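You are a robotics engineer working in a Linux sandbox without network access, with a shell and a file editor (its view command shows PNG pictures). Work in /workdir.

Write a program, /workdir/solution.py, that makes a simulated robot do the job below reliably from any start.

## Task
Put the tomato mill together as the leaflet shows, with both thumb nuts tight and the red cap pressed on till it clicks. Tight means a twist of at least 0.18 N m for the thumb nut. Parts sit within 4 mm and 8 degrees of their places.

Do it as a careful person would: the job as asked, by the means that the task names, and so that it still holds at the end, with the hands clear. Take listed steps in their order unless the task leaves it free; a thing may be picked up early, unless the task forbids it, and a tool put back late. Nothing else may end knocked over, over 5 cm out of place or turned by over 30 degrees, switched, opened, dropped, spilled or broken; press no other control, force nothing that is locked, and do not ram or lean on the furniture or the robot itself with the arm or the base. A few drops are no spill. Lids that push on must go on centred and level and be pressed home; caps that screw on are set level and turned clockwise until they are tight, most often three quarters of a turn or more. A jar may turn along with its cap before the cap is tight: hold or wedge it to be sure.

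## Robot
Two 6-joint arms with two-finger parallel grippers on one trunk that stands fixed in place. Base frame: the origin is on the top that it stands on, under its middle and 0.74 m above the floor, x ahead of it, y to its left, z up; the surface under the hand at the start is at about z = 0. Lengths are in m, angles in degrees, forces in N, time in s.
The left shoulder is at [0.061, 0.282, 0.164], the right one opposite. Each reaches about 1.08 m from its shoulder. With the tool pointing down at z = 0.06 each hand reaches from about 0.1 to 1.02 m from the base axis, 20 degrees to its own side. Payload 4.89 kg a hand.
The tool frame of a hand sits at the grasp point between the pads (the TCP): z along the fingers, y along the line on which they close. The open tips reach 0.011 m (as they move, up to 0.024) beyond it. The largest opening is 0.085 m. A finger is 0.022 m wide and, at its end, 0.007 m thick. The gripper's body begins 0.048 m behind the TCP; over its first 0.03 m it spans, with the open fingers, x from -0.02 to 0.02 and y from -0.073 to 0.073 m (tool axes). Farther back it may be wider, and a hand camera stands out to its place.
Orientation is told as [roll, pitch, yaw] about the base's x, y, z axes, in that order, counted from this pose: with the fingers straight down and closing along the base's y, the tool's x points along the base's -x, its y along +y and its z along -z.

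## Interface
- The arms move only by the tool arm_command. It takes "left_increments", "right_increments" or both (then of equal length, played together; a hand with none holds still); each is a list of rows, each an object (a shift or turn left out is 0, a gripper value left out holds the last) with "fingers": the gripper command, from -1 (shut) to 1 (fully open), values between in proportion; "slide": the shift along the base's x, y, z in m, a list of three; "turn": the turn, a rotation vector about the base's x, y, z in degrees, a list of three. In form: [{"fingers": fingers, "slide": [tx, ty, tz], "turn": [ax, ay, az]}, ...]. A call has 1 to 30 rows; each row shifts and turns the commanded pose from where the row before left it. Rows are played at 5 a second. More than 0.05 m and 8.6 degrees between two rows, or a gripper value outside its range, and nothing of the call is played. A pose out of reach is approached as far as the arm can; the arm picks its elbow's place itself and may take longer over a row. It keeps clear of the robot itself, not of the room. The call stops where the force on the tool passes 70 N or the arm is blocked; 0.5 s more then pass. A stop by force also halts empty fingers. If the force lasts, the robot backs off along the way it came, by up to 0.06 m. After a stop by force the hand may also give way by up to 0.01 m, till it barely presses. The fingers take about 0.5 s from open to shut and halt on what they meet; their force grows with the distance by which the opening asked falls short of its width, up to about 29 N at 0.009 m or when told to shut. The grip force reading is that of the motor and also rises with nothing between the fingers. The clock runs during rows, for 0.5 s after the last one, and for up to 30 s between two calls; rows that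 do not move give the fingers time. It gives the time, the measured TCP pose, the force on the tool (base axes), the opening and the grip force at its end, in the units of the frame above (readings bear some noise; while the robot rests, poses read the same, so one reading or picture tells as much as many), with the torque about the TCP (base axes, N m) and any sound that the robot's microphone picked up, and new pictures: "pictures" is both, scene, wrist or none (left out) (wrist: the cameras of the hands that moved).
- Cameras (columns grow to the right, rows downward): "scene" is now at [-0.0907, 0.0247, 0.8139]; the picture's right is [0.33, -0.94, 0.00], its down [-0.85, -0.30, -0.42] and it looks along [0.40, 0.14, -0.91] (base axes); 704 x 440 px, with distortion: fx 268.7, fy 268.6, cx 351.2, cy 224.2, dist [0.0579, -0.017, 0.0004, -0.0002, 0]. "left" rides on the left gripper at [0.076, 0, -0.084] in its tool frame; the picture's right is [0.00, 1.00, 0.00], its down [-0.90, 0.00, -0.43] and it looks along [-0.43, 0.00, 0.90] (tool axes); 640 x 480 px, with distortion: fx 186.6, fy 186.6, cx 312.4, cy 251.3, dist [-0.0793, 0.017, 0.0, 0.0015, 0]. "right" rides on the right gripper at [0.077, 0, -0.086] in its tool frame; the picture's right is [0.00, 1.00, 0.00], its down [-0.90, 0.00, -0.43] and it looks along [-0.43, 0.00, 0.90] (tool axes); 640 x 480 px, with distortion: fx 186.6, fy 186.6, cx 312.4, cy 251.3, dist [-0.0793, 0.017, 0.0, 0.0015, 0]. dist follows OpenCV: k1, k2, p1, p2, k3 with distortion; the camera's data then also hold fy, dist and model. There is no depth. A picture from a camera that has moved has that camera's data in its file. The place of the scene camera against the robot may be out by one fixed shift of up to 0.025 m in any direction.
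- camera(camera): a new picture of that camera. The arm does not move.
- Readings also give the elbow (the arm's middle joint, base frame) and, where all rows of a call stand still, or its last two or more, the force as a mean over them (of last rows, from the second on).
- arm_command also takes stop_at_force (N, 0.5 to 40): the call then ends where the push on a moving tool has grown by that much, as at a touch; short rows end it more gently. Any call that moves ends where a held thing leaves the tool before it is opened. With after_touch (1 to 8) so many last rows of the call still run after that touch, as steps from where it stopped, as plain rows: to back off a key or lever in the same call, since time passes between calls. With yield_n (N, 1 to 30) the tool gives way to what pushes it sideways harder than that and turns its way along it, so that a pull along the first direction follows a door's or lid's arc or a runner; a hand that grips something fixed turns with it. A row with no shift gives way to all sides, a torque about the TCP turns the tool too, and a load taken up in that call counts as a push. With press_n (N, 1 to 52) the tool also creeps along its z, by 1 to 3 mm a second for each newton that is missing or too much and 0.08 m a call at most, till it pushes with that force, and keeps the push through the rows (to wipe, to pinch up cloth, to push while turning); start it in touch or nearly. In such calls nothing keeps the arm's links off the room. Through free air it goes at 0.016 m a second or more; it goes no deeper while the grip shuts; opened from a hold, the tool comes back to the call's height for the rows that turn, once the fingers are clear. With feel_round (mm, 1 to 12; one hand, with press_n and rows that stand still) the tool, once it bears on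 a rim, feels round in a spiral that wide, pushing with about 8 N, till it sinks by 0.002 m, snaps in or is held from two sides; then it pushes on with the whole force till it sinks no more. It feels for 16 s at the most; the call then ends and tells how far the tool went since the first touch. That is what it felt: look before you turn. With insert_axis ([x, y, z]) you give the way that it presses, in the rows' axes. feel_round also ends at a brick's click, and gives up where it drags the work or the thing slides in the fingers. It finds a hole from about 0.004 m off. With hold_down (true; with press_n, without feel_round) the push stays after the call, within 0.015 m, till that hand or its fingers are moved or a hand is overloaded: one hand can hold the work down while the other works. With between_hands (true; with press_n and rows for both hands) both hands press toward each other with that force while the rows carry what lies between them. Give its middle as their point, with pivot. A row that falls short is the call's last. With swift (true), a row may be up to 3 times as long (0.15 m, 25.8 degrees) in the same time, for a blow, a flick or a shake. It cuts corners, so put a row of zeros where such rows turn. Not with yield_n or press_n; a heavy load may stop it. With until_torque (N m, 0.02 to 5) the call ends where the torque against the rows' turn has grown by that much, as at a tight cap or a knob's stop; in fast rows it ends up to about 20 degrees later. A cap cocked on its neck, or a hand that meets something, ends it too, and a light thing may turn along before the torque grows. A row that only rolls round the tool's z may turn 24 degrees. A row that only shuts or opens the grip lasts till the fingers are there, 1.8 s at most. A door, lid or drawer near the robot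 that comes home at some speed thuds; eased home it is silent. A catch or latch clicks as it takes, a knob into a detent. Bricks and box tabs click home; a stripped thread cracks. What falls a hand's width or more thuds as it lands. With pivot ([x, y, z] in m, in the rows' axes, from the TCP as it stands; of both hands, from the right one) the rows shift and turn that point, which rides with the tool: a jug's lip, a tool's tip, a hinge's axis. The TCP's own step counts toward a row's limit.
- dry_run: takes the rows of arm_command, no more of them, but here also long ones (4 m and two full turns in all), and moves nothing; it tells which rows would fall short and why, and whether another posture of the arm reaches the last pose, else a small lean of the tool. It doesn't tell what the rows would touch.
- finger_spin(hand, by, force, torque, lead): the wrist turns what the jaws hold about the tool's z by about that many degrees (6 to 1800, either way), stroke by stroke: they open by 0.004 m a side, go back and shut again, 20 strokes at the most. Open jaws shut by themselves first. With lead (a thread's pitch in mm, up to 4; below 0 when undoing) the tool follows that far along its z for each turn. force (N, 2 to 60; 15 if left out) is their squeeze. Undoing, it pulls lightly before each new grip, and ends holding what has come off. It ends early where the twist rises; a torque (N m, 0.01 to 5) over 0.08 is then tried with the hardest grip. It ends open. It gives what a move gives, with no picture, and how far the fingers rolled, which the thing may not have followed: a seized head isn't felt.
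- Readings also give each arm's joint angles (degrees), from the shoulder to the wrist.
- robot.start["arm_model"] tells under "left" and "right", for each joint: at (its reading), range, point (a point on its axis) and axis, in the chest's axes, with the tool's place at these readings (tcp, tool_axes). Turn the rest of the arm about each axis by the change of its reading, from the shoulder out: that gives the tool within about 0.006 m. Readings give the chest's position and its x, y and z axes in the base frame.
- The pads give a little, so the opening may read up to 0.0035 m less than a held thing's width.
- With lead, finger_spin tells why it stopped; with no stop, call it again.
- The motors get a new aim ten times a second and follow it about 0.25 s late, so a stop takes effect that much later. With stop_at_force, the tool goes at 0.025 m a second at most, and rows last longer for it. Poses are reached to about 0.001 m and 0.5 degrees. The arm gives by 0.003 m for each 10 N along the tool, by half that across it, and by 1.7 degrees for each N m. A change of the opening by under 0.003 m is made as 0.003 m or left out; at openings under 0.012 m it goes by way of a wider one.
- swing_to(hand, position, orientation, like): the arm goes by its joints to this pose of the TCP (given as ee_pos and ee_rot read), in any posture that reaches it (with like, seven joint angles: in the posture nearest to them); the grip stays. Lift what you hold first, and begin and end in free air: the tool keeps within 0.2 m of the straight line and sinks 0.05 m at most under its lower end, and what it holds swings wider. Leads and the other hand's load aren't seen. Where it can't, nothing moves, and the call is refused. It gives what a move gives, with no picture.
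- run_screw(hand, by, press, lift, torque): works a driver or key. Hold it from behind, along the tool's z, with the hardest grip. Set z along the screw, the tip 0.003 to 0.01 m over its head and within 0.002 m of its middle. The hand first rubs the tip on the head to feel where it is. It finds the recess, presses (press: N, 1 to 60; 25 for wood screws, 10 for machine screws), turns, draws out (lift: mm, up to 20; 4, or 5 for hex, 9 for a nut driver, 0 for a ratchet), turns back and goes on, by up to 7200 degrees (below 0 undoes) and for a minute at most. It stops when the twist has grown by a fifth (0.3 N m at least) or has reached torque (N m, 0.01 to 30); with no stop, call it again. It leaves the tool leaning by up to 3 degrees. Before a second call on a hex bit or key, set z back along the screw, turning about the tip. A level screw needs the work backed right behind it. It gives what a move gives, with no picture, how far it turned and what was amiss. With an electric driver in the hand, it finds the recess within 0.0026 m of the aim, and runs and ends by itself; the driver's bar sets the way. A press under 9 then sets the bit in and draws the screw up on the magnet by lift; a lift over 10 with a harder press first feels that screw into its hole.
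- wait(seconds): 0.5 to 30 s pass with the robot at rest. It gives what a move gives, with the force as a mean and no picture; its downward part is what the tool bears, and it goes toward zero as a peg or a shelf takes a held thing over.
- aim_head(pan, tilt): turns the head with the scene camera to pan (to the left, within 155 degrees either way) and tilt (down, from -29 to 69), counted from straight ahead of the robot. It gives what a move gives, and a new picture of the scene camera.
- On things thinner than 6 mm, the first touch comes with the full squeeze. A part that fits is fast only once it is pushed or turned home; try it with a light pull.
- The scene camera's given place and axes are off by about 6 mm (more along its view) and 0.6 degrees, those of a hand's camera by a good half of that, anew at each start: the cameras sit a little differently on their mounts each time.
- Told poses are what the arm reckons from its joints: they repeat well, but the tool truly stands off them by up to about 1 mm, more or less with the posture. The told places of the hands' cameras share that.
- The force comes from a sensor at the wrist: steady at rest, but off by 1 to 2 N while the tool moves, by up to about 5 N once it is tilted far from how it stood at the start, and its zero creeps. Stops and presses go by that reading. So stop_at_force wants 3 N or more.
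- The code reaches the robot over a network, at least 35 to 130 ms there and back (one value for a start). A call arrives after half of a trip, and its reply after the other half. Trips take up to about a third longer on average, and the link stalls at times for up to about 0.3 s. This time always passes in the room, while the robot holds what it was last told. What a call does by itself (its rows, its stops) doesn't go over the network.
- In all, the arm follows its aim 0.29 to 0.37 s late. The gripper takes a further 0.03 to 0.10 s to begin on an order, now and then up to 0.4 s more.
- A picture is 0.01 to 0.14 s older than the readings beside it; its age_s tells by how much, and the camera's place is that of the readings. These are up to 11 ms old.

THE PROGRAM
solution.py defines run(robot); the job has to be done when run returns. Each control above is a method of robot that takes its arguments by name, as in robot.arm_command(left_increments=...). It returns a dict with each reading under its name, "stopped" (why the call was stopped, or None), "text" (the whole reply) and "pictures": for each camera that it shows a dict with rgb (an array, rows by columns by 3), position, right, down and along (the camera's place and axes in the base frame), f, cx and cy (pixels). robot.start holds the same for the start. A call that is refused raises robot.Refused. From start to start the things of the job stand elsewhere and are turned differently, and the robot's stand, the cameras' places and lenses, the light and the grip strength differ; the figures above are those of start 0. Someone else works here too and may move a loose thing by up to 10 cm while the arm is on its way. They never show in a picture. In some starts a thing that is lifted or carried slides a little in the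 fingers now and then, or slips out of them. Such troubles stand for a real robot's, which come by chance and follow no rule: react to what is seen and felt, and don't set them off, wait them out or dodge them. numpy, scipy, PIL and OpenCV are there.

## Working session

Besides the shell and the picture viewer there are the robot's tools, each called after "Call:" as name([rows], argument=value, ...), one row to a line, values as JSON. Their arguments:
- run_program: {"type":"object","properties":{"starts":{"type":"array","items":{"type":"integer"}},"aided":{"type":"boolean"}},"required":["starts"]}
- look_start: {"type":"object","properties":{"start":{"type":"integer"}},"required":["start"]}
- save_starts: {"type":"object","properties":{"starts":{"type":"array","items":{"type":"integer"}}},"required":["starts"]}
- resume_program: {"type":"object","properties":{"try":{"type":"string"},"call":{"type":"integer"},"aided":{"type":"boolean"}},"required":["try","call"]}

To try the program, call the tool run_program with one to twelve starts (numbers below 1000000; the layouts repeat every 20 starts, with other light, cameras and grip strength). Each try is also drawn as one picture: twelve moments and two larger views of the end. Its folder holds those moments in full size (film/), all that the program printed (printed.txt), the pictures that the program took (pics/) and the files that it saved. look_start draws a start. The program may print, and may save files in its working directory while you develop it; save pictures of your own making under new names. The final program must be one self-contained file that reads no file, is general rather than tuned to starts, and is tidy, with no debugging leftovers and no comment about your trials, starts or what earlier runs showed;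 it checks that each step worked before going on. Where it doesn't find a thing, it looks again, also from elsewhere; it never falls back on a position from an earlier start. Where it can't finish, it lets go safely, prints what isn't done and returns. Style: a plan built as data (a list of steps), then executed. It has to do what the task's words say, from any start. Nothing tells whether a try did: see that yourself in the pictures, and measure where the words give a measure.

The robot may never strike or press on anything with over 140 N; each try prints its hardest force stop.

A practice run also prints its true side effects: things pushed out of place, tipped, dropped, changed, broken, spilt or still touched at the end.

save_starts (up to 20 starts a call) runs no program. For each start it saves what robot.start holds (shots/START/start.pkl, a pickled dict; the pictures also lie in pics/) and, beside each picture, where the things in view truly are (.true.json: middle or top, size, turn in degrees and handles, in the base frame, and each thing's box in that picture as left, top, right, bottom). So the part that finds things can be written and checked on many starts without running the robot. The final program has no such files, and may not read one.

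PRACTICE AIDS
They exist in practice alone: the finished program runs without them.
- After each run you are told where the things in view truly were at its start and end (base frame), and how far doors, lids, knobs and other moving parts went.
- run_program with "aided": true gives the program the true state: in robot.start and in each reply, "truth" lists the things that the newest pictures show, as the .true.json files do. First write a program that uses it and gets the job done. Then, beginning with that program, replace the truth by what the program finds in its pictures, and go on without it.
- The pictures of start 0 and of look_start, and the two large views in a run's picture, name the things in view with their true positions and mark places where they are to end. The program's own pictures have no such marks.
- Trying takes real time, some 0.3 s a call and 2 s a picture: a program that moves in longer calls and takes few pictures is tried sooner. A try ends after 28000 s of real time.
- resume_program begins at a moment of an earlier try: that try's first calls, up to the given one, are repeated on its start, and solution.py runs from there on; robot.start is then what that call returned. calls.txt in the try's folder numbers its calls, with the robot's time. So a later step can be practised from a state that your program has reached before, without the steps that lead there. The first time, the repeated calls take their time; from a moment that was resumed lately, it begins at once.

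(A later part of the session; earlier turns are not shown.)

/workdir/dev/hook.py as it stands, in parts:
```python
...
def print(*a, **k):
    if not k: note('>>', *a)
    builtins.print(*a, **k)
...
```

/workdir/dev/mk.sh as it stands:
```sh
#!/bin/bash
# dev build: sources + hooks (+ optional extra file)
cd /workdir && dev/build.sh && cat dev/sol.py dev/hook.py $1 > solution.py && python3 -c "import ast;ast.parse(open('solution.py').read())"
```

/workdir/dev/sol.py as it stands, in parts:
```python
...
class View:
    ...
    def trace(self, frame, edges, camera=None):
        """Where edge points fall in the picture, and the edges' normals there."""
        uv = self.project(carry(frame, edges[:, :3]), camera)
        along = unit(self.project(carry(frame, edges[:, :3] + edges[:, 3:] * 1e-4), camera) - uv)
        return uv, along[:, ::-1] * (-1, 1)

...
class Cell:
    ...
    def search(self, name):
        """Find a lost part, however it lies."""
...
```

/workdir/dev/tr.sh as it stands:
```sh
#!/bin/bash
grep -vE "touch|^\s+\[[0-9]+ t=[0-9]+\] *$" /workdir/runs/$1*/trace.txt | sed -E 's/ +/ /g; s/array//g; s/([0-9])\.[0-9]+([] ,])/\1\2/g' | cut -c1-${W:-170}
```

```bash
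cd /workdir; grep -n "def distinct" src/d_zfind.py; cp -r src bak/src_030; dev/mk.sh; tail -3 solution.py | cut -c1-100; grep -c "^def run" solution.py; ls runs | tail -2
```

```text
135:def distinct(views, thing, things):
    robot.start = {**st0, **robot.start} if 'arm_model' not in robot.start else robot.start
    cell.__init__(robot); _restore(cell, pickle.load(open('/workdir/runs/%s/st%04d.pkl' % (folder, n
    return cell
1
029_start98
029_start99
```

Call:
run_program(starts=[102,103,104,105,106,107,108,109,110,111,112,113], aided=false)

```text
start 102: the program ran to its end; ended at 945 s after 350 calls; force stops 0; side effects: none; picture: runs/030_start102/film.png
truly, at the start (base frame, m): sieve plate middle [0.293, 0.354, 0.01], turned 119.0 degrees; mill paddle middle [0.463, 0.356, 0.044], turned -55.0 degrees; coil spring middle [0.198, 0.109, 0.016], turned 151.0 degrees; mill bridge middle [0.299, -0.19, 0.016], turned -15.0 degrees; mill crank middle [0.52, -0.388, 0.023], turned -131.0 degrees; thumb nut middle [0.438, -0.267, 0.008], turned 69.0 degrees; thumb nut middle [0.239, -0.357, 0.008], turned -157.0 degrees; crank cap middle [0.484, 0.107, 0.009], turned 77.0 degrees; mill bowl middle [0.34, 0.0, 0.077], turned -90.0 degrees; leaflet middle [0.642, -0.058, 0.133], turned -85.0 degrees; paddle holder middle [0.435, 0.205, 0.014], turned -90.0 degrees
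truly, at the end (base frame, m): sieve plate middle [0.34, 0.001, 0.08], turned 68.0 degrees; mill paddle middle [0.34, 0.001, 0.12], turned -92.0 degrees; coil spring middle [0.34, 0.001, 0.113], turned 150.0 degrees; mill bridge middle [0.34, 0.0, 0.134], turned -90.0 degrees; mill crank middle [0.339, -0.035, 0.164], turned -92.0 degrees; thumb nut middle [0.34, 0.102, 0.146], turned 21.0 degrees; thumb nut middle [0.34, -0.102, 0.146], turned -156.0 degrees; crank cap middle [0.34, 0.001, 0.164], turned -179.0 degrees
Trouble in 'put the second thumb nut on its stud': the second nut is not between the fingers.
The tomato mill is put together.

start 103: the program ran to its end; ended at 871 s after 301 calls; force stops 0; side effects: none; picture: runs/030_start103/film.png
truly, at the start (base frame, m): sieve plate middle [0.177, 0.287, 0.01], turned 2.0 degrees; mill paddle middle [0.391, 0.154, 0.044], turned 9.0 degrees; coil spring middle [0.231, 0.426, 0.016], turned -137.0 degrees; mill bridge middle [0.192, -0.126, 0.016], turned -12.0 degrees; mill crank middle [0.243, -0.257, 0.023], turned -84.0 degrees; thumb nut middle [0.35, -0.241, 0.008], turned -124.0 degrees; thumb nut middle [0.109, -0.232, 0.008], turned 64.0 degrees; crank cap middle [0.358, 0.372, 0.009], turned 112.0 degrees; leaflet middle [0.579, -0.021, 0.133], turned -87.0 degrees; paddle holder middle [0.335, 0.255, 0.014], turned -90.0 degrees; mill bowl middle [0.24, 0.05, 0.077], turned -90.0 degrees
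truly, at the end (base frame, m): sieve plate middle [0.24, 0.05, 0.08], turned -7.0 degrees; mill paddle middle [0.24, 0.05, 0.12], turned -89.0 degrees; coil spring middle [0.24, 0.049, 0.113], turned 165.0 degrees; mill bridge middle [0.239, 0.05, 0.134], turned 91.0 degrees; mill crank middle [0.24, 0.014, 0.164], turned -90.0 degrees; thumb nut middle [0.239, 0.152, 0.146], turned -109.0 degrees; thumb nut middle [0.24, -0.052, 0.146], turned 58.0 degrees; crank cap middle [0.24, 0.049, 0.164], turned 102.0 degrees
Trouble in 'lay the sieve plate in the bowl': it slipped out of the fingers.
The tomato mill is put together.

start 104: the program ran to its end; ended at 813 s after 253 calls; force stops 0; side effects: none; picture: runs/030_start104/film.png
truly, at the start (base frame, m): sieve plate middle [0.221, 0.403, 0.01], turned -153.0 degrees; mill paddle middle [0.411, 0.4, 0.044], turned -84.0 degrees; coil spring middle [0.437, 0.177, 0.016], turned 134.0 degrees; mill bridge middle [0.24, -0.175, 0.016], turned 14.0 degrees; mill crank middle [0.504, -0.375, 0.023], turned 88.0 degrees; thumb nut middle [0.299, -0.305, 0.008], turned 132.0 degrees; thumb nut middle [0.07, -0.169, 0.008], turned -93.0 degrees; crank cap middle [0.511, 0.253, 0.009], turned -77.0 degrees; leaflet middle [0.613, -0.027, 0.133], turned -77.0 degrees; paddle holder middle [0.385, 0.255, 0.014], turned -90.0 degrees; mill bowl middle [0.29, 0.05, 0.077], turned -90.0 degrees
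truly, at the end (base frame, m): sieve plate middle [0.29, 0.05, 0.08], turned 113.0 degrees; mill paddle middle [0.29, 0.051, 0.12], turned -90.0 degrees; coil spring middle [0.289, 0.051, 0.113], turned 180.0 degrees; mill bridge middle [0.29, 0.051, 0.134], turned 90.0 degrees; mill crank middle [0.29, 0.016, 0.164], turned -90.0 degrees; thumb nut middle [0.29, -0.052, 0.146], turned 142.0 degrees; thumb nut middle [0.289, 0.152, 0.146], turned -70.0 degrees; crank cap middle [0.29, 0.051, 0.164], turned -166.0 degrees
The tomato mill is put together.

start 105: the program ran to its end; ended at 787 s after 252 calls; force stops 0; side effects: none; picture: runs/030_start105/film.png
truly, at the start (base frame, m): sieve plate middle [0.22, 0.354, 0.01], turned 114.0 degrees; mill paddle middle [0.492, 0.418, 0.044], turned 10.0 degrees; coil spring middle [0.328, 0.385, 0.016], turned 77.0 degrees; mill bridge middle [0.37, -0.085, 0.016], turned 0.0 degrees; mill crank middle [0.333, -0.185, 0.023], turned -70.0 degrees; thumb nut middle [0.225, -0.161, 0.008], turned 150.0 degrees; thumb nut middle [0.514, -0.167, 0.008], turned -70.0 degrees; crank cap middle [0.566, 0.255, 0.009], turned -152.0 degrees; leaflet middle [0.703, 0.12, 0.133], turned -89.0 degrees; mill bowl middle [0.34, 0.1, 0.077], turned -90.0 degrees; paddle holder middle [0.435, 0.305, 0.014], turned -90.0 degrees; bridge holder middle [0.37, -0.085, 0.006], turned -90.0 degrees
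truly, at the end (base frame, m): sieve plate middle [0.34, 0.099, 0.08], turned 54.0 degrees; mill paddle middle [0.34, 0.099, 0.12], turned -90.0 degrees; coil spring middle [0.339, 0.099, 0.113], turned 61.0 degrees; mill bridge middle [0.34, 0.099, 0.134], turned 90.0 degrees; mill crank middle [0.339, 0.064, 0.164], turned -90.0 degrees; thumb nut middle [0.339, -0.002, 0.146], turned 142.0 degrees; thumb nut middle [0.34, 0.202, 0.146], turned -38.0 degrees; crank cap middle [0.34, 0.099, 0.164], turned -96.0 degrees
The tomato mill is put together.

start 106: the program ran to its end; ended at 804 s after 257 calls; force stops 0; side effects: none; picture: runs/030_start106/film.png
truly, at the start (base frame, m): sieve plate middle [0.083, 0.25, 0.01], turned 26.0 degrees; mill paddle middle [0.457, 0.119, 0.044], turned 172.0 degrees; coil spring middle [0.221, 0.376, 0.016], turned 124.0 degrees; mill bridge middle [0.315, -0.127, 0.016], turned -1.0 degrees; mill crank middle [0.234, -0.425, 0.023], turned 32.0 degrees; thumb nut middle [0.262, -0.204, 0.008], turned 69.0 degrees; thumb nut middle [0.309, -0.289, 0.008], turned 157.0 degrees; crank cap middle [0.386, 0.365, 0.009], turned -1.0 degrees; mill bowl middle [0.29, 0.05, 0.077], turned -90.0 degrees; leaflet middle [0.642, 0.146, 0.133], turned -94.0 degrees; bridge holder middle [0.315, -0.127, 0.006], turned -91.0 degrees; paddle holder middle [0.385, 0.255, 0.014], turned -90.0 degrees
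truly, at the end (base frame, m): sieve plate middle [0.289, 0.05, 0.08], turned -5.0 degrees; mill paddle middle [0.289, 0.049, 0.12], turned -91.0 degrees; coil spring middle [0.289, 0.049, 0.113], turned 49.0 degrees; mill bridge middle [0.289, 0.049, 0.134], turned 89.0 degrees; mill crank middle [0.289, 0.014, 0.164], turned -90.0 degrees; thumb nut middle [0.288, -0.053, 0.146], turned 53.0 degrees; thumb nut middle [0.29, 0.151, 0.146], turned -160.0 degrees; crank cap middle [0.289, 0.049, 0.164], turned -107.0 degrees
The tomato mill is put together.

start 107: the program ran to its end; ended at 837 s after 268 calls; force stops 0; side effects: none; picture: runs/030_start107/film.png
truly, at the start (base frame, m): sieve plate middle [0.271, 0.199, 0.01], turned 173.0 degrees; mill paddle middle [0.526, 0.254, 0.043], turned 68.0 degrees; coil spring middle [0.479, 0.032, 0.016], turned 17.0 degrees; mill bridge middle [0.385, -0.186, 0.016], turned 16.0 degrees; mill crank middle [0.352, -0.317, 0.023], turned 91.0 degrees; thumb nut middle [0.442, -0.366, 0.008], turned -30.0 degrees; thumb nut middle [0.519, -0.352, 0.008], turned -65.0 degrees; crank cap middle [0.423, 0.336, 0.009], turned -166.0 degrees; leaflet middle [0.688, -0.063, 0.133], turned -88.0 degrees; mill bowl middle [0.34, 0.0, 0.077], turned -90.0 degrees; paddle holder middle [0.457, 0.205, 0.014], turned -107.0 degrees; bridge holder middle [0.385, -0.186, 0.006], turned -74.0 degrees
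truly, at the end (base frame, m): sieve plate middle [0.339, -0.001, 0.08], turned 143.0 degrees; mill paddle middle [0.339, -0.001, 0.12], turned -89.0 degrees; coil spring middle [0.339, 0.0, 0.113], turned 138.0 degrees; mill bridge middle [0.34, -0.001, 0.134], turned -90.0 degrees; mill crank middle [0.34, -0.036, 0.164], turned -89.0 degrees; thumb nut middle [0.339, 0.101, 0.146], turned 4.0 degrees; thumb nut middle [0.339, -0.103, 0.146], turned -52.0 degrees; crank cap middle [0.339, -0.001, 0.164], turned 122.0 degrees
Trouble in 'put the first thumb nut on its stud': the first nut is not between the fingers.
The tomato mill is put together.

start 108: the program ran to its end; ended at 791 s after 262 calls; force stops 0; side effects: none; picture: runs/030_start108/film.png
truly, at the start (base frame, m): sieve plate middle [0.169, 0.248, 0.01], turned -102.0 degrees; mill paddle middle [0.553, 0.422, 0.044], turned -92.0 degrees; coil spring middle [0.302, 0.444, 0.016], turned -29.0 degrees; mill bridge middle [0.265, -0.072, 0.016], turned 9.0 degrees; mill crank middle [0.452, -0.314, 0.023], turned -102.0 degrees; thumb nut middle [0.363, -0.24, 0.008], turned -32.0 degrees; thumb nut middle [0.375, -0.168, 0.008], turned 63.0 degrees; crank cap middle [0.373, 0.312, 0.009], turned -47.0 degrees; paddle holder middle [0.459, 0.352, 0.014], turned -105.0 degrees; leaflet middle [0.652, 0.021, 0.133], turned -98.0 degrees; mill bowl middle [0.34, 0.1, 0.077], turned -90.0 degrees; bridge holder middle [0.265, -0.072, 0.006], turned -81.0 degrees
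truly, at the end (base frame, m): sieve plate middle [0.34, 0.1, 0.08], turned -131.0 degrees; mill paddle middle [0.34, 0.1, 0.12], turned -90.0 degrees; coil spring middle [0.34, 0.1, 0.113], turned -89.0 degrees; mill bridge middle [0.34, 0.099, 0.134], turned -90.0 degrees; mill crank middle [0.34, 0.064, 0.164], turned -90.0 degrees; thumb nut middle [0.339, 0.202, 0.146], turned -9.0 degrees; thumb nut middle [0.34, -0.002, 0.146], turned 50.0 degrees; crank cap middle [0.34, 0.1, 0.164], turned -48.0 degrees
The tomato mill is put together.

start 109: the program ran to its end; ended at 1443 s after 702 calls; force stops 0; side effects: none; picture: runs/030_start109/film.png
truly, at the start (base frame, m): sieve plate middle [0.15, 0.288, 0.01], turned -103.0 degrees; mill paddle middle [0.368, 0.504, 0.044], turned 13.0 degrees; coil spring middle [0.306, 0.305, 0.016], turned -91.0 degrees; mill bridge middle [0.331, -0.083, 0.016], turned 17.0 degrees; mill crank middle [0.134, -0.193, 0.023], turned 73.0 degrees; thumb nut middle [0.345, -0.265, 0.008], turned 94.0 degrees; thumb nut middle [0.435, -0.213, 0.008], turned -149.0 degrees; crank cap middle [0.207, 0.441, 0.009], turned -136.0 degrees; leaflet middle [0.654, 0.03, 0.133], turned -103.0 degrees; bridge holder middle [0.331, -0.083, 0.006], turned -73.0 degrees; mill bowl middle [0.34, 0.1, 0.077], turned -90.0 degrees
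truly, at the end (base frame, m): sieve plate middle [0.34, 0.099, 0.08], turned -131.0 degrees; mill paddle middle [0.34, 0.1, 0.12], turned -91.0 degrees; coil spring middle [0.34, 0.099, 0.113], turned -118.0 degrees; mill bridge middle [0.34, 0.1, 0.134], turned 90.0 degrees; mill crank middle [0.339, 0.065, 0.164], turned -91.0 degrees; thumb nut middle [0.34, -0.001, 0.146], turned 124.0 degrees; thumb nut middle [0.34, 0.203, 0.146], turned -113.0 degrees; crank cap middle [0.34, 0.1, 0.164], turned -61.0 degrees
Trouble in 'stand the paddle in the sieve plate': the paddle does not go home.
Trouble in 'lay the bridge over the shaft and the studs': the bridge does not go home.
Trouble in 'lay the bridge over the shaft and the studs': it slipped out of the fingers.
Trouble in 'put the crank on the shaft': it slipped out of the fingers.
The tomato mill is put together.

start 110: the program ran to its end; ended at 739 s after 252 calls; force stops 0; side effects: none; picture: runs/030_start110/film.png
truly, at the start (base frame, m): sieve plate middle [0.112, 0.14, 0.01], turned -25.0 degrees; mill paddle middle [0.369, 0.168, 0.051], turned 97.0 degrees; coil spring middle [0.207, 0.254, 0.016], turned 124.0 degrees; mill bridge middle [0.314, -0.226, 0.016], turned 4.0 degrees; mill crank middle [0.112, -0.267, 0.023], turned -97.0 degrees; thumb nut middle [0.468, -0.224, 0.008], turned 12.0 degrees; thumb nut middle [0.354, -0.301, 0.008], turned 35.0 degrees; crank cap middle [0.349, 0.306, 0.009], turned -25.0 degrees; mill bowl middle [0.29, -0.05, 0.077], turned -90.0 degrees; leaflet middle [0.632, -0.172, 0.133], turned -90.0 degrees; paddle holder middle [0.368, 0.202, 0.014], turned -80.0 degrees
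truly, at the end (base frame, m): sieve plate middle [0.289, -0.05, 0.08], turned -23.0 degrees; mill paddle middle [0.29, -0.05, 0.12], turned -89.0 degrees; coil spring middle [0.289, -0.051, 0.113], turned 139.0 degrees; mill bridge middle [0.289, -0.05, 0.134], turned -90.0 degrees; mill crank middle [0.29, -0.085, 0.164], turned -89.0 degrees; thumb nut middle [0.289, 0.052, 0.146], turned 8.0 degrees; thumb nut middle [0.29, -0.152, 0.146], turned 22.0 degrees; crank cap middle [0.29, -0.05, 0.164], turned -25.0 degrees
The tomato mill is put together.

start 111: the program ran to its end; ended at 851 s after 275 calls; force stops 0; side effects: none; picture: runs/030_start111/film.png
truly, at the start (base frame, m): sieve plate middle [0.154, 0.271, 0.01], turned -163.0 degrees; mill paddle middle [0.507, 0.425, 0.044], turned -101.0 degrees; coil spring middle [0.361, 0.53, 0.016], turned -89.0 degrees; mill bridge middle [0.277, -0.031, 0.016], turned -5.0 degrees; mill crank middle [0.493, 0.082, 0.023], turned 9.0 degrees; thumb nut middle [0.45, -0.163, 0.008], turned 148.0 degrees; thumb nut middle [0.341, -0.133, 0.008], turned 35.0 degrees; crank cap middle [0.243, 0.447, 0.009], turned -142.0 degrees; paddle holder middle [0.404, 0.379, 0.014], turned -114.0 degrees
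truly, at the end (base frame, m): sieve plate middle [0.344, 0.148, 0.08], turned 176.0 degrees; mill paddle middle [0.344, 0.148, 0.12], turned -93.0 degrees; coil spring middle [0.344, 0.149, 0.113], turned -177.0 degrees; mill bridge middle [0.345, 0.148, 0.134], turned -92.0 degrees; mill crank middle [0.342, 0.113, 0.164], turned -93.0 degrees; thumb nut middle [0.348, 0.249, 0.146], turned 175.0 degrees; thumb nut middle [0.34, 0.045, 0.146], turned 33.0 degrees; crank cap middle [0.344, 0.148, 0.164], turned 35.0 degrees
The tomato mill is put together.

start 112: the program ran to its end; ended at 783 s after 266 calls; force stops 0; side effects: none; picture: runs/030_start112/film.png
truly, at the start (base frame, m): sieve plate middle [0.101, 0.208, 0.01], turned -70.0 degrees; mill paddle middle [0.357, 0.372, 0.044], turned 91.0 degrees; coil spring middle [0.193, 0.087, 0.016], turned 75.0 degrees; mill bridge middle [0.391, -0.182, 0.016], turned 0.0 degrees; mill crank middle [0.229, -0.281, 0.023], turned -48.0 degrees; thumb nut middle [0.483, -0.245, 0.008], turned -107.0 degrees; thumb nut middle [0.555, -0.033, 0.008], turned 49.0 degrees; crank cap middle [0.489, 0.104, 0.009], turned 72.0 degrees; leaflet middle [0.698, -0.118, 0.133], turned -90.0 degrees; bridge holder middle [0.391, -0.182, 0.006], turned -90.0 degrees; paddle holder middle [0.435, 0.205, 0.014], turned -90.0 degrees; mill bowl middle [0.34, 0.0, 0.077], turned -90.0 degrees
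truly, at the end (base frame, m): sieve plate middle [0.34, 0.001, 0.08], turned -100.0 degrees; mill paddle middle [0.34, 0.0, 0.12], turned -89.0 degrees; coil spring middle [0.34, 0.0, 0.113], turned 90.0 degrees; mill bridge middle [0.34, 0.001, 0.134], turned 90.0 degrees; mill crank middle [0.341, -0.035, 0.164], turned -88.0 degrees; thumb nut middle [0.34, -0.102, 0.146], turned -107.0 degrees; thumb nut middle [0.34, 0.102, 0.146], turned 53.0 degrees; crank cap middle [0.34, 0.0, 0.164], turned 86.0 degrees
The tomato mill is put together.

start 113: the program ran to its end; ended at 888 s after 290 calls; force stops 0; side effects: none; picture: runs/030_start113/film.png
truly, at the start (base frame, m): sieve plate middle [0.135, 0.246, 0.01], turned -91.0 degrees; mill paddle middle [0.38, 0.235, 0.044], turned -52.0 degrees; coil spring middle [0.16, 0.105, 0.016], turned -15.0 degrees; mill bridge middle [0.291, -0.189, 0.016], turned -10.0 degrees; mill crank middle [0.48, -0.019, 0.023], turned -85.0 degrees; thumb nut middle [0.516, -0.183, 0.008], turned 165.0 degrees; thumb nut middle [0.165, -0.278, 0.008], turned 180.0 degrees; crank cap middle [0.469, 0.09, 0.009], turned -155.0 degrees; leaflet middle [0.707, 0.001, 0.133], turned -90.0 degrees; mill bowl middle [0.34, 0.0, 0.077], turned -90.0 degrees; paddle holder middle [0.442, 0.222, 0.014], turned -96.0 degrees; bridge holder middle [0.291, -0.189, 0.006], turned -100.0 degrees
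truly, at the end (base frame, m): sieve plate middle [0.339, 0.0, 0.08], turned -112.0 degrees; mill paddle middle [0.339, 0.0, 0.12], turned -90.0 degrees; coil spring middle [0.338, 0.001, 0.113], turned -45.0 degrees; mill bridge middle [0.339, 0.001, 0.134], turned 90.0 degrees; mill crank middle [0.338, -0.035, 0.164], turned -90.0 degrees; thumb nut middle [0.339, 0.102, 0.146], turned 154.0 degrees; thumb nut middle [0.34, -0.102, 0.146], turned -177.0 degrees; crank cap middle [0.339, 0.0, 0.164], turned -126.0 degrees
Trouble in 'put the cap on the shaft': the cap is not between the fingers.
The tomato mill is put together.
```

```bash
cd /workdir; for r in runs/030_*; do echo "$(basename $r) snap=$(grep -c snap $r/trace.txt) twist=$(grep -c -i 'twist' $r/trace.txt) $(grep -o 'hardest[^/]*' $r/trace.txt | tail -1)"; done; grep -i twist runs/030_start104/trace.txt | cut -c1-300; W=190 dev/tr.sh 030_start109 | head -150
```

```text
030_start102 snap=1 twist=3 
030_start103 snap=1 twist=4 
030_start104 snap=1 twist=4 
030_start105 snap=1 twist=4 
030_start106 snap=1 twist=4 
030_start107 snap=1 twist=4 
030_start108 snap=1 twist=4 
030_start109 snap=1 twist=4 
030_start110 snap=1 twist=3 
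030_start111 snap=1 twist=3 
030_start112 snap=1 twist=4 
030_start113 snap=1 twist=4 
   [151 t=476] fingers rolled: 528.0 / strokes: 6 / stopped: the twist at the wrist rose to the torque asked for
   [153 t=490] fingers rolled: 8.0 / strokes: 2 / stopped: the twist at the wrist rose to the torque asked for
   [185 t=684] fingers rolled: 561.0 / strokes: 6 / stopped: the twist at the wrist rose to the torque asked for
   [188 t=700] fingers rolled: 8.0 / strokes: 2 / stopped: the twist at the wrist rose to the torque asked for
[34] survey cpu 32 bowl [340. 100. 0.] m0.86; leaflet [563. 49. 0.] m0.90; bridge [331. -83. 10.] m0.78; bridge holder [331. -83. 0.] m0.00; sieve [149. 288. 0.] m0.79; crank [ 124. -228. 0.
[34] grasp sieve right (0, 0, 12) turn 105 lean 0 cost 1 slant -0 depth 7.0
[43] recheck sieve [109 245 0. ] yaw 0 tilt 0 m0.80
[43] grasp sieve right (0, 0, 12) turn 75 lean 0 cost 0 slant -0 depth 7.0
[45] recheck sieve [ 89 226 0. ] yaw 0 tilt 0 m0.77
[45] grasp sieve right (0, 0, 12) turn 75 lean 0 cost 0 slant -0 depth 7.0
[47] recheck sieve [ 89 225 0. ] yaw 0 tilt 0 m0.79
[52] picked sieve opening 22 t=146 held [ 0 0. -28 ] yaw -74 tilt 0.1
[54] measure held [ 1. 0 -28] yaw -74 tilt 0 m0 | bowl [339 100 -0] yaw -89 tilt 0 m0.80
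[57] measure held [ 0 1 -28] yaw -74 tilt 0 m0 | bowl [339 100 0] yaw -89 tilt 0 m0.84
[60] sink sieve short -0 off [-0 -0] F [0, 0, 1]
[60] let_down True off [-0 -0 -0 ]
[64] on_seat sieve True views 1 [-0 -1 70. ] yaw 0 tilt 0 m0 bowl m0 t=165
[64] grasp paddle right (0, 0, 54) turn 75 lean 27 cost 2 slant 18 depth 12.7
[67] recheck paddle [375 497 -0] yaw 12 tilt 13 m0.64
[72] picked paddle opening 12 t=178 held [-30 -0 -59] yaw -75 tilt 27.0
[74] measure held [-30 1 -59] yaw -75 tilt 26 m0 | bowl [339 100 0] yaw -89 tilt 0 m0.81
[77] measure held [-30 1 -58] yaw -76 tilt 28 m0 | bowl [339 100 -0 ] yaw -89 tilt 0 m0.79
[83] sink paddle short 5 off [-0 -0] F [0, -2, 2]
[88] sink paddle short 5 off [-0 0] F [2, -1, 2]
[93] sink paddle short 5 off [-0 -0] F [2, -1, 3]
[98] sink paddle short 5 off [0 0] F [-0, -1, 2]
[103] sink paddle short 5 off [ 1 -0] F [0, -0, 2]
[108] sink paddle short 5 off [ 0 -0] F [0, -1, 2]
[113] sink paddle short 5 off [-0 1] F [1, -1, 3]
[118] sink paddle short 5 off [ 1 -0] F [0, -1, 3]
[123] sink paddle short 5 off [1 1] F [0, -1, 2]
[128] sink paddle short 5 off [-0 -0] F [0, -2, 3]
[133] sink paddle short 5 off [ 0 -1] F [1, -1, 2]
[138] sink paddle short 5 off [0 2] F [0, -1, 3]
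[143] sink paddle short 5 off [2 0] F [0, -1, 3]
[143] let_down False off [2 0 5]
[146] measure held [-31 0 -58] yaw -75 tilt 28 m0 | bowl [339 100 -0] yaw -89 tilt 0 m0.81
[149] measure held [-30 0 -59] yaw -75 tilt 28 m0 | bowl [339 100 -0] yaw -89 tilt 0 m0.79
[154] sink paddle short 15 off [0 0] F [0, -1, 1]
[159] sink paddle short 14 off [-0 -0] F [2, -1, 0]
[163] sink paddle short 4 off [ 0 -0] F [0, -2, 3]
[168] sink paddle short 4 off [-0 -0] F [3, -0, 3]
[173] sink paddle short 4 off [-0 -0] F [4, -0, 2]
[178] sink paddle short 4 off [0 0] F [4, -1, 2]
[183] sink paddle short 4 off [ 0 -0] F [0, -1, 3]
[188] sink paddle short 4 off [ 0 -1] F [1, -1, 2]
[193] sink paddle short 4 off [-0 0] F [3, -0, 2]
[198] sink paddle short 4 off [-0 -0] F [0, -0, 3]
[203] sink paddle short 4 off [ 0 -0] F [0, -0, 3]
[208] sink paddle short 4 off [-0 -0] F [4, -0, 2]
[213] sink paddle short 4 off [-0 -1] F [3, -0, 2]
[218] sink paddle short 4 off [0 0] F [1, -1, 3]
[223] sink paddle short 4 off [ 1 -1] F [1, -1, 3]
[223] let_down False off [ 1 -1 4]
>> Trouble in 'stand the paddle in the sieve plate': the paddle does not go home.
[229] set_down paddle [ 519 -360 3] yaw -89 tilt 13 tool tilt 23
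[235] search paddle [ 517 -361 -0] yaw -91 tilt 13 m0.56
[235] grasp paddle right (0, 0, 54) turn 90 lean 9 cost 0 slant -3 depth 12.5
[238] recheck paddle [ 517 -360 -1] yaw -91 tilt 14 m0.67
[243] picked paddle opening 12 t=413 held [ -9 0 -64] yaw -90 tilt 9.3
[245] measure held [-10 0 -63] yaw -89 tilt 9 m0 | bowl [339 100 0] yaw -89 tilt 0 m0.83
[248] measure held [-10 0 -63] yaw -89 tilt 9 m0 | bowl [339 100 0] yaw -89 tilt 0 m0.82
[250] sink paddle short -0 off [-0 0] F [0, -0, 2]
[250] let_down True off [-0 0 -0]
[254] on_seat paddle True views 1 [ 1 -0 74 ] yaw -0 tilt 0 m0 bowl m0 t=432
[254] grasp spring right (0, 0, 21) turn 60 lean 0 cost 0 slant -0 depth 10.0
[257] recheck spring [305 304 0. ] yaw 0 tilt 0 m0.87
[262] picked spring opening 21 t=445 held [ 0 0. -35 ] yaw -59 tilt 0.2
[264] measure held [ 1 0 -35] yaw -59 tilt 0 m0 | bowl [339 100 -0] yaw -89 tilt 0 m0 | onto [ 1 -0 74] yaw -0 tilt 0.3
[267] measure held [ 1 0 -35] yaw -59 tilt 0 m0 | bowl [339 100 -0] yaw -89 tilt 0 m0 | onto [ 1 -0 73] yaw -0 tilt 0.4
[271] sink spring short -1 off [0 0] F [0, 1, 2]
[271] let_down True off [ 0 0 -1]
[275] on_seat spring True views 1 [ 1 -1 97 ] yaw 0 tilt 0 m0 bowl m0 t=468
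[275] grasp bridge right (0, 0, 4) turn 0 lean 0 cost 3 slant -0 depth 7.0
[278] recheck bridge [329 -82 12 ] yaw 17 tilt 0 m0.86
[282] picked bridge opening 26 t=479 held [ -0 -0 -20 ] yaw 0 tilt 0.2
[284] measure held [ -0 0 -20] yaw 0 tilt 0 m0 | bowl [339 100 0] yaw -90 tilt 0 m0.86
[287] measure held [ -0 0 -20] yaw 0 tilt 0 m0 | bowl [339 100 0 ] yaw -90 tilt 0 m0.89
[292] sink bridge short 28 off [-0 1] F [-0, 0, 2]
[297] sink bridge short 17 off [-0 -0] F [1, 0, -0]
[302] sink bridge short 17 off [-0 0] F [1, -3, 2]
[307] sink bridge short 17 off [-1 0] F [1, -3, 1]
[312] sink bridge short 17 off [-0 0] F [0, 0, 2]
[317] sink bridge short 17 off [0 0] F [0, -3, 1]
[322] sink bridge short 17 off [-0 0] F [1, -3, 3]
[327] sink bridge short 17 off [-0 -0] F [-0, 0, 1]
[332] sink bridge short 4 off [ 0 -0] F [-0, 1, 2]
[337] sink bridge short 4 off [-0 -0] F [0, -0, 2]
[342] sink bridge short 4 off [ 1 -1] F [0, 0, 1]
[347] sink bridge short 4 off [1 0] F [0, 0, 1]
[352] sink bridge short 4 off [ 1 -0] F [-3, -0, 2]
[357] sink bridge short 4 off [ 1 -1] F [-0, 0, 2]
[362] sink bridge short 4 off [0 0] F [0, 0, 1]
[367] sink bridge short 4 off [ 1 -1] F [-0, -1, 4]
[372] sink bridge short 4 off [1 0] F [-3, 0, 2]
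[377] sink bridge short 4 off [ 1 -0] F [0, 0, 3]
[382] sink bridge short 4 off [ 1 -1] F [-0, 1, 3]
[387] sink bridge short 4 off [1 0] F [-0, 0, 2]
[389] let_down False off [ 1 -0 6]
[392] measure held [ 0 0 -20] yaw 0 tilt 0 m0 | bowl [339 100 0] yaw -89 tilt 0 m0.87
[395] measure held [ 0 0 -20] yaw 0 tilt 0 m0 | bowl [339 100 0] yaw -89 tilt 0 m0.89
[401] sink bridge short 5 off [0 0] F [0, 0, 2]
[406] sink bridge short 5 off [-0 0] F [0, 0, 1]
[411] sink bridge short 5 off [ 0 -0] F [-0, 1, 1]
[416] sink bridge short 5 off [0 1] F [0, 0, 1]
[421] sink bridge short 5 off [0 0] F [-0, 0, 4]
[426] sink bridge short 5 off [-0 0] F [-0, -0, 6]
[431] sink bridge short 4 off [-0 1] F [0, -1, 3]
[436] sink bridge short 4 off [ 1 -0] F [-0, 1, 2]
[441] sink bridge short 4 off [1 0] F [0, 0, 2]
[446] sink bridge short 4 off [-0 0] F [0, 0, 5]
[451] sink bridge short 4 off [-0 -0] F [0, 1, 1]
[456] sink bridge short 4 off [0 0] F [-1, -0, 2]
[461] sink bridge short 4 off [1 1] F [-1, -0, 2]
[461] let_down False off [1 1 4]
>> Trouble in 'lay the bridge over the shaft and the studs': the bridge does not go home.
[467] set_down bridge [ 521 -400 7] yaw -0 tilt 0 tool tilt 1
[473] search bridge [ 519 -401 0] yaw -0 tilt 0 m0.84
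[473] grasp bridge right (0, 0, 4) turn 0 lean 0 cost 0 slant -0 depth 3.4
[476] recheck bridge [ 519 -400 -0] yaw -0 tilt 0 m0.89
 [480 t=744] stopped in row 3 (right hand): the held thing left the tool
>> Trouble in 'lay the bridge over the shaft and the studs': it slipped out of the fingers.
[494] fallen? bridge at [ 479 -409 12. ] views 3 -> [ 520 -404 0] yaw -2 tilt 0 m0.87
[494] search bridge [ 520 -404 0] yaw -2 tilt 0 m0.87
[494] grasp bridge right (0, 0, 4) turn 0 lean 0 cost 0 slant -0 depth 2.6
[497] recheck bridge [ 520 -404 -0] yaw -2 tilt 0 m0.89
[501] picked bridge opening 26 t=791 held [ 0 -0 -24] yaw 0 tilt 0.1
[503] measure held [ 1 0 -25] yaw 0 tilt 0 m0 | bowl [339 100 0] yaw -89 tilt 0 m0.86
[506] measure held [ 2 0 -25] yaw 0 tilt 0 m0 | bowl [339 100 0] yaw -89 tilt 0 m0.89
[509] sink bridge short 2 off [0 0] F [0, 0, 2]
[509] let_down True off [0 0 2]
[513] on_seat bridge True views 1 [ 0 0 130. ] yaw -0 tilt 0 m0 bowl m0 t=812
[513] grasp first nut right (0, 0, 10.5) turn 0 lean 0 cost 0 slant -0 depth 6.0
[516] recheck first nut [ 344 -265 0. ] yaw 0 tilt 0 m0.67
[521] picked first nut opening 25 t=825 held [ -0 0. -28 ] yaw -0 tilt 0.2
[523] measure held [ -0 0 -28] yaw -0 tilt 0 m0 | bowl [339 100 -0] yaw -89 tilt 0 m0.89
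[526] measure held [ -0 0 -28] yaw -0 tilt 0 m0 | bowl [339 100 -0] yaw -89 tilt 0 m0.89
[530] sink first nut short 0 off [-0 -0] F [-0, 0, 1]
[530] let_down True off [-0 -0 0]
[534] on_seat first nut True views 1 [101 -0 144. ] yaw 0 tilt 0 m0 bowl m0 t=841
 [540 t=897] fingers rolled: 800 / strokes: 6
 [542 t=952] fingers rolled: 800 / strokes: 6
 [545 t=1003] fingers rolled: 565 / strokes: 6 / stopped: the twist at the wrist rose to the torque asked for
 [547 t=1018] fingers rolled: 16 / strokes: 2 / stopped: the twist at the wrist rose to the torque asked for
[550] on_seat first nut True views 1 [101 -0 138. ] yaw -0 tilt 0 m0 bowl m0 t=1021
[550] grasp second nut right (0, 0, 10.5) turn 15 lean 0 cost 0 slant -0 depth 6.0
[553] recheck second nut [ 434 -212 0. ] yaw 0 tilt 0 m0.66
[558] picked second nut opening 23 t=1033 held [ 1 0. -28 ] yaw -15 tilt 0.1
[560] measure held [ 1 0 -28] yaw -15 tilt 0 m0 | bowl [339 100 -0] yaw -90 tilt 0 m0.91
[563] measure held [ 0 1 -28] yaw -15 tilt 0 m0 | bowl [338 100 0] yaw -90 tilt 0 m0.92
[568] sink second nut short 10 off [-0 -0] F [-0, 0, 2]
[573] sink second nut short 5 off [-1 -0] F [0, 0, 1]
[578] sink second nut short 5 off [-1 -0] F [1, -2, 2]
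[583] sink second nut short 5 off [-1 -0] F [0, -3, 2]
```

View /workdir/runs/030_start109/film.png

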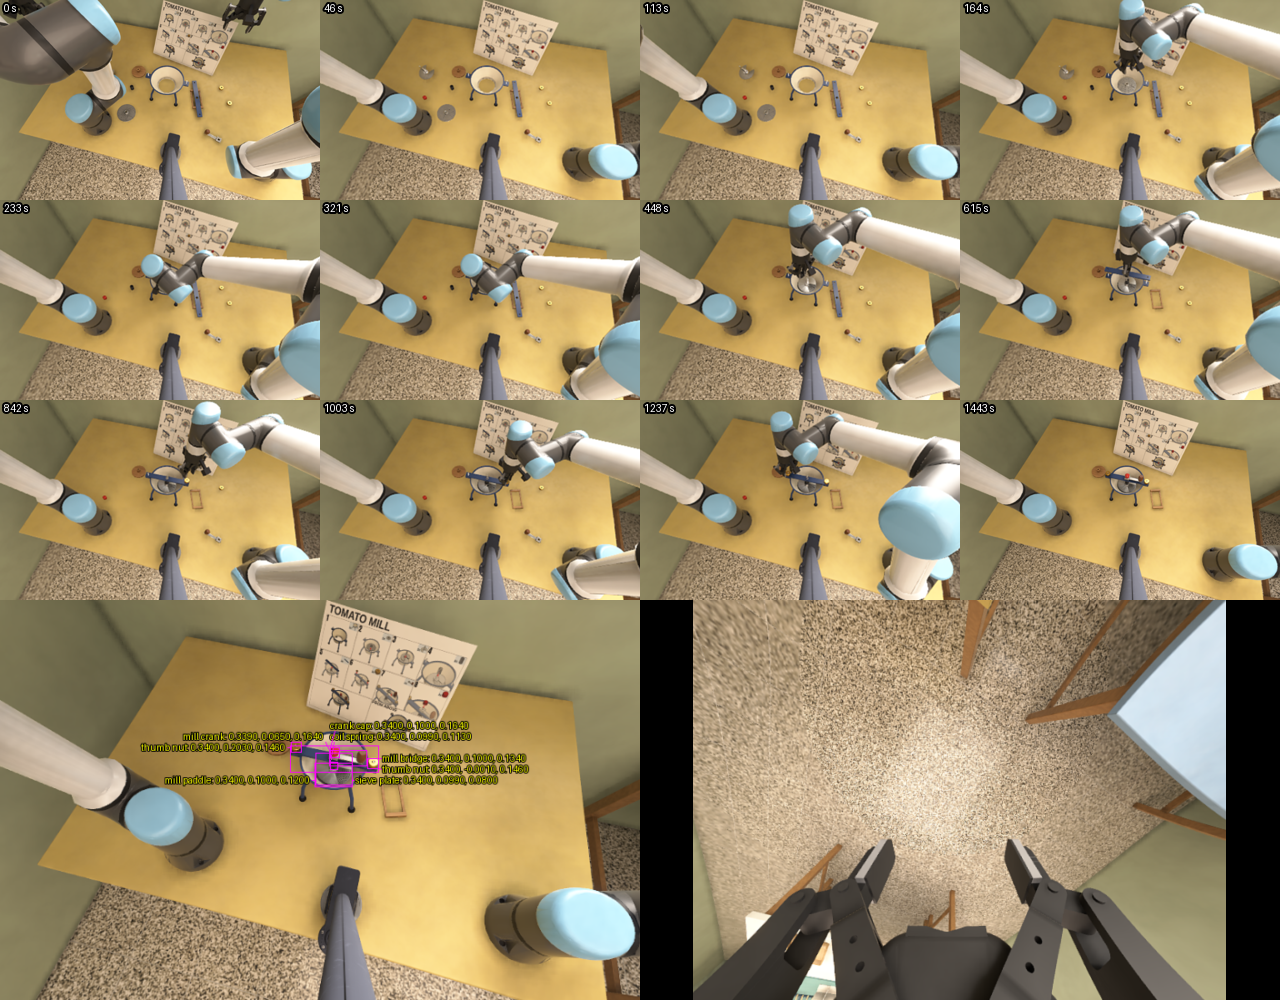

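```bash
cd /workdir; python3 - <<'E'
import glob,re,collections
S=collections.defaultdict(list);N=collections.defaultdict(list)
for f in sorted(glob.glob('runs/030_*/trace.txt')+glob.glob('runs/027_*/trace.txt')):
    n=0;last=None
    for l in open(f):
        m=re.search(r'sink (.*) short (\S+)',l)
        if m: n+=1;last=m.groups()
        if 'let_down' in l:
            k=last[0].split()[-1];S[k].append(float(last[1]) if 'True' in l else 'X%s:%s'%(f[14:17].strip('/'),last[1]));N[k].append(n);n=0
for k in S: print(k,S[k]);print('    sinks',N[k])
E
grep -E "measure|picked|recheck" runs/030_start109/trace.txt | sed -n '7,12p;19,27p' | cut -c1-150
```

```text
sieve [0.3, 0.5, 0.1, 'X70:4.3', 2.3, 0.2, 0.0, -0.1, 0.2, -0.1, 0.9, 0.1, 0.6, 0.5, 0.1, 0.4, 0.5, 0.2, 0.4, -0.4, -0.0, 0.1, -0.1, -0.1]
    sinks [1, 1, 1, 13, 1, 1, 1, 1, 1, 1, 1, 1, 1, 1, 1, 1, 1, 1, 1, 1, 1, 1, 1, 1]
paddle [-0.2, -0.6, -0.1, -0.9, -0.5, 0.0, -0.4, -0.7, -0.5, -0.0, -0.4, 0.3, 0.0, -1.1, -0.7, -0.7, -0.8, -0.4, 'X109:5.3', 'X109:4.6', -0.4, -0.9, -0.2, -0.3, -0.3]
    sinks [1, 1, 1, 1, 1, 1, 1, 1, 1, 1, 1, 1, 1, 1, 1, 1, 1, 1, 13, 15, 1, 1, 1, 1, 1]
spring [-1.4, -0.6, -1.5, -0.2, -1.5, -1.3, -1.5, -0.6, -1.2, -2.0, -0.9, -2.6, -1.3, -1.1, -0.8, -0.7, -1.0, -1.9, -1.1, -0.3, -1.2, -1.3]
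    sinks [1, 1, 3, 1, 1, 1, 1, 1, 1, 3, 1, 1, 1, 1, 1, 1, 1, 1, 1, 1, 2, 1]
bridge [0.1, 0.3, -0.3, -0.1, 0.9, 0.3, 0.2, 0.1, -0.1, -0.7, 'X102:3.1', 1.6, 0.4, -0.8, -0.3, 0.6, 0.4, 0.3, 'X109:4.1', 'X109:4.8', 2.4, 0.6, 0.5, 0.2, 0.3]
    sinks [1, 1, 1, 1, 1, 1, 2, 1, 1, 1, 13, 1, 1, 1, 1, 1, 1, 1, 20, 13, 1, 1, 4, 1, 2]
nut [-0.3, 0.4, 1.2, 0.7, 0.1, 1.3, -4.5, -0.1, 0.7, 0.6, 0.1, -0.5, 1.2, 1.0, 2.1, 0.1, 0.2, 0.3, 1.0, 0.1, 1.4, 1.1, -0.0, 0.1, 1.0, -0.4, 0.6, -0.2, 1.3, -0.4, 0.4, 0.8, 0.1, 0.6, 1.5, 0.7, 1.0, 0.0, 2.0, 0.2, 0.2, 0.5, 0.0]
    sinks [1, 1, 1, 1, 1, 1, 2, 1, 1, 1, 1, 1, 1, 1, 2, 1, 1, 1, 1, 1, 1, 1, 3, 1, 1, 1, 1, 1, 1, 1, 1, 1, 1, 1, 5, 1, 1, 1, 1, 1, 1, 1, 1]
crank [1.7, 1.9, 0.6, 0.9, 0.2, 0.6, -0.1, 1.3, 1.8, 1.6, 0.2, 0.9, 1.6, 1.1, -1.3, 1.1, 1.8, 0.5, 0.5, 1.9, 0.0]
    sinks [1, 1, 1, 1, 4, 1, 1, 1, 1, 2, 1, 1, 1, 1, 1, 1, 1, 1, 1, 1, 1]
cap [0.3, -0.6, 1.2, 0.2, 0.6, 0.0, 0.1, -0.4, 0.1, -0.3, -0.3, 0.7, -0.3, 0.6, -0.9, 0.0, -0.1, 0.0, 0.2, -0.5, -0.4]
    sinks [1, 1, 1, 1, 1, 1, 1, 1, 1, 1, 2, 1, 1, 1, 1, 1, 1, 1, 1, 1, 1]
[67] recheck paddle [375.47 497.89  -0.53] yaw 12.13 tilt 13.5 m0.64
[72] picked paddle opening 12.8 t=178 held [-30.51  -0.11 -59.68] yaw -75.03 tilt 27.0
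[74] measure held [-30.39   1.17 -59.46] yaw -75.53 tilt 26.9 m0.06 | bowl [339.68 100.49   0.02] yaw -89.82 tilt 0.0 m0.81
[77] measure held [-30.98   1.26 -58.11] yaw -76.50 tilt 28.0 m0.14 | bowl [339.79 100.26  -0.2 ] yaw -89.64 tilt 0.0 m0.79
[146] measure held [-31.19   0.62 -58.23] yaw -75.68 tilt 28.4 m0.04 | bowl [339.76 100.13  -0.03] yaw -89.77 tilt 0.0 m0.81
[149] measure held [-30.2    0.54 -59.71] yaw -75.06 tilt 28.0 m0.16 | bowl [339.56 100.28  -0.14] yaw -89.65 tilt 0.0 m0.79
[264] measure held [  1.14   0.36 -35.54] yaw -59.80 tilt 0.2 m0.62 | bowl [339.33 100.22  -0.19] yaw -89.73 tilt 0.0 m0.85 | onto [ 1.13 -0.26 74.26]
[267] measure held [  1.79   0.65 -35.72] yaw -59.80 tilt 0.2 m0.54 | bowl [339.31 100.23  -0.01] yaw -89.78 tilt 0.0 m0.85 | onto [ 1.02 -0.05 73.91]
[278] recheck bridge [329.98 -82.31  12.3 ] yaw 17.02 tilt 0.0 m0.86
[282] picked bridge opening 26.0 t=479 held [ -0.37  -0.01 -20.6 ] yaw 0.22 tilt 0.2
[284] measure held [ -0.37   0.91 -20.22] yaw 0.13 tilt 0.2 m0.46 | bowl [339.12 100.3    0.17] yaw -90.02 tilt 0.0 m0.86
[287] measure held [ -0.37   0.67 -20.32] yaw 0.11 tilt 0.2 m0.53 | bowl [339.13 100.3    0.1 ] yaw -90.02 tilt 0.0 m0.89
[392] measure held [  0.25   0.75 -20.54] yaw 0.13 tilt 0.3 m0.54 | bowl [339.4  100.64   0.07] yaw -89.96 tilt 0.0 m0.87
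[395] measure held [  0.69   0.56 -20.78] yaw 0.12 tilt 0.5 m0.62 | bowl [339.44 100.61   0.15] yaw -89.97 tilt 0.0 m0.89
[476] recheck bridge [ 519.74 -400.6    -0.01] yaw -0.13 tilt 0.0 m0.89
```

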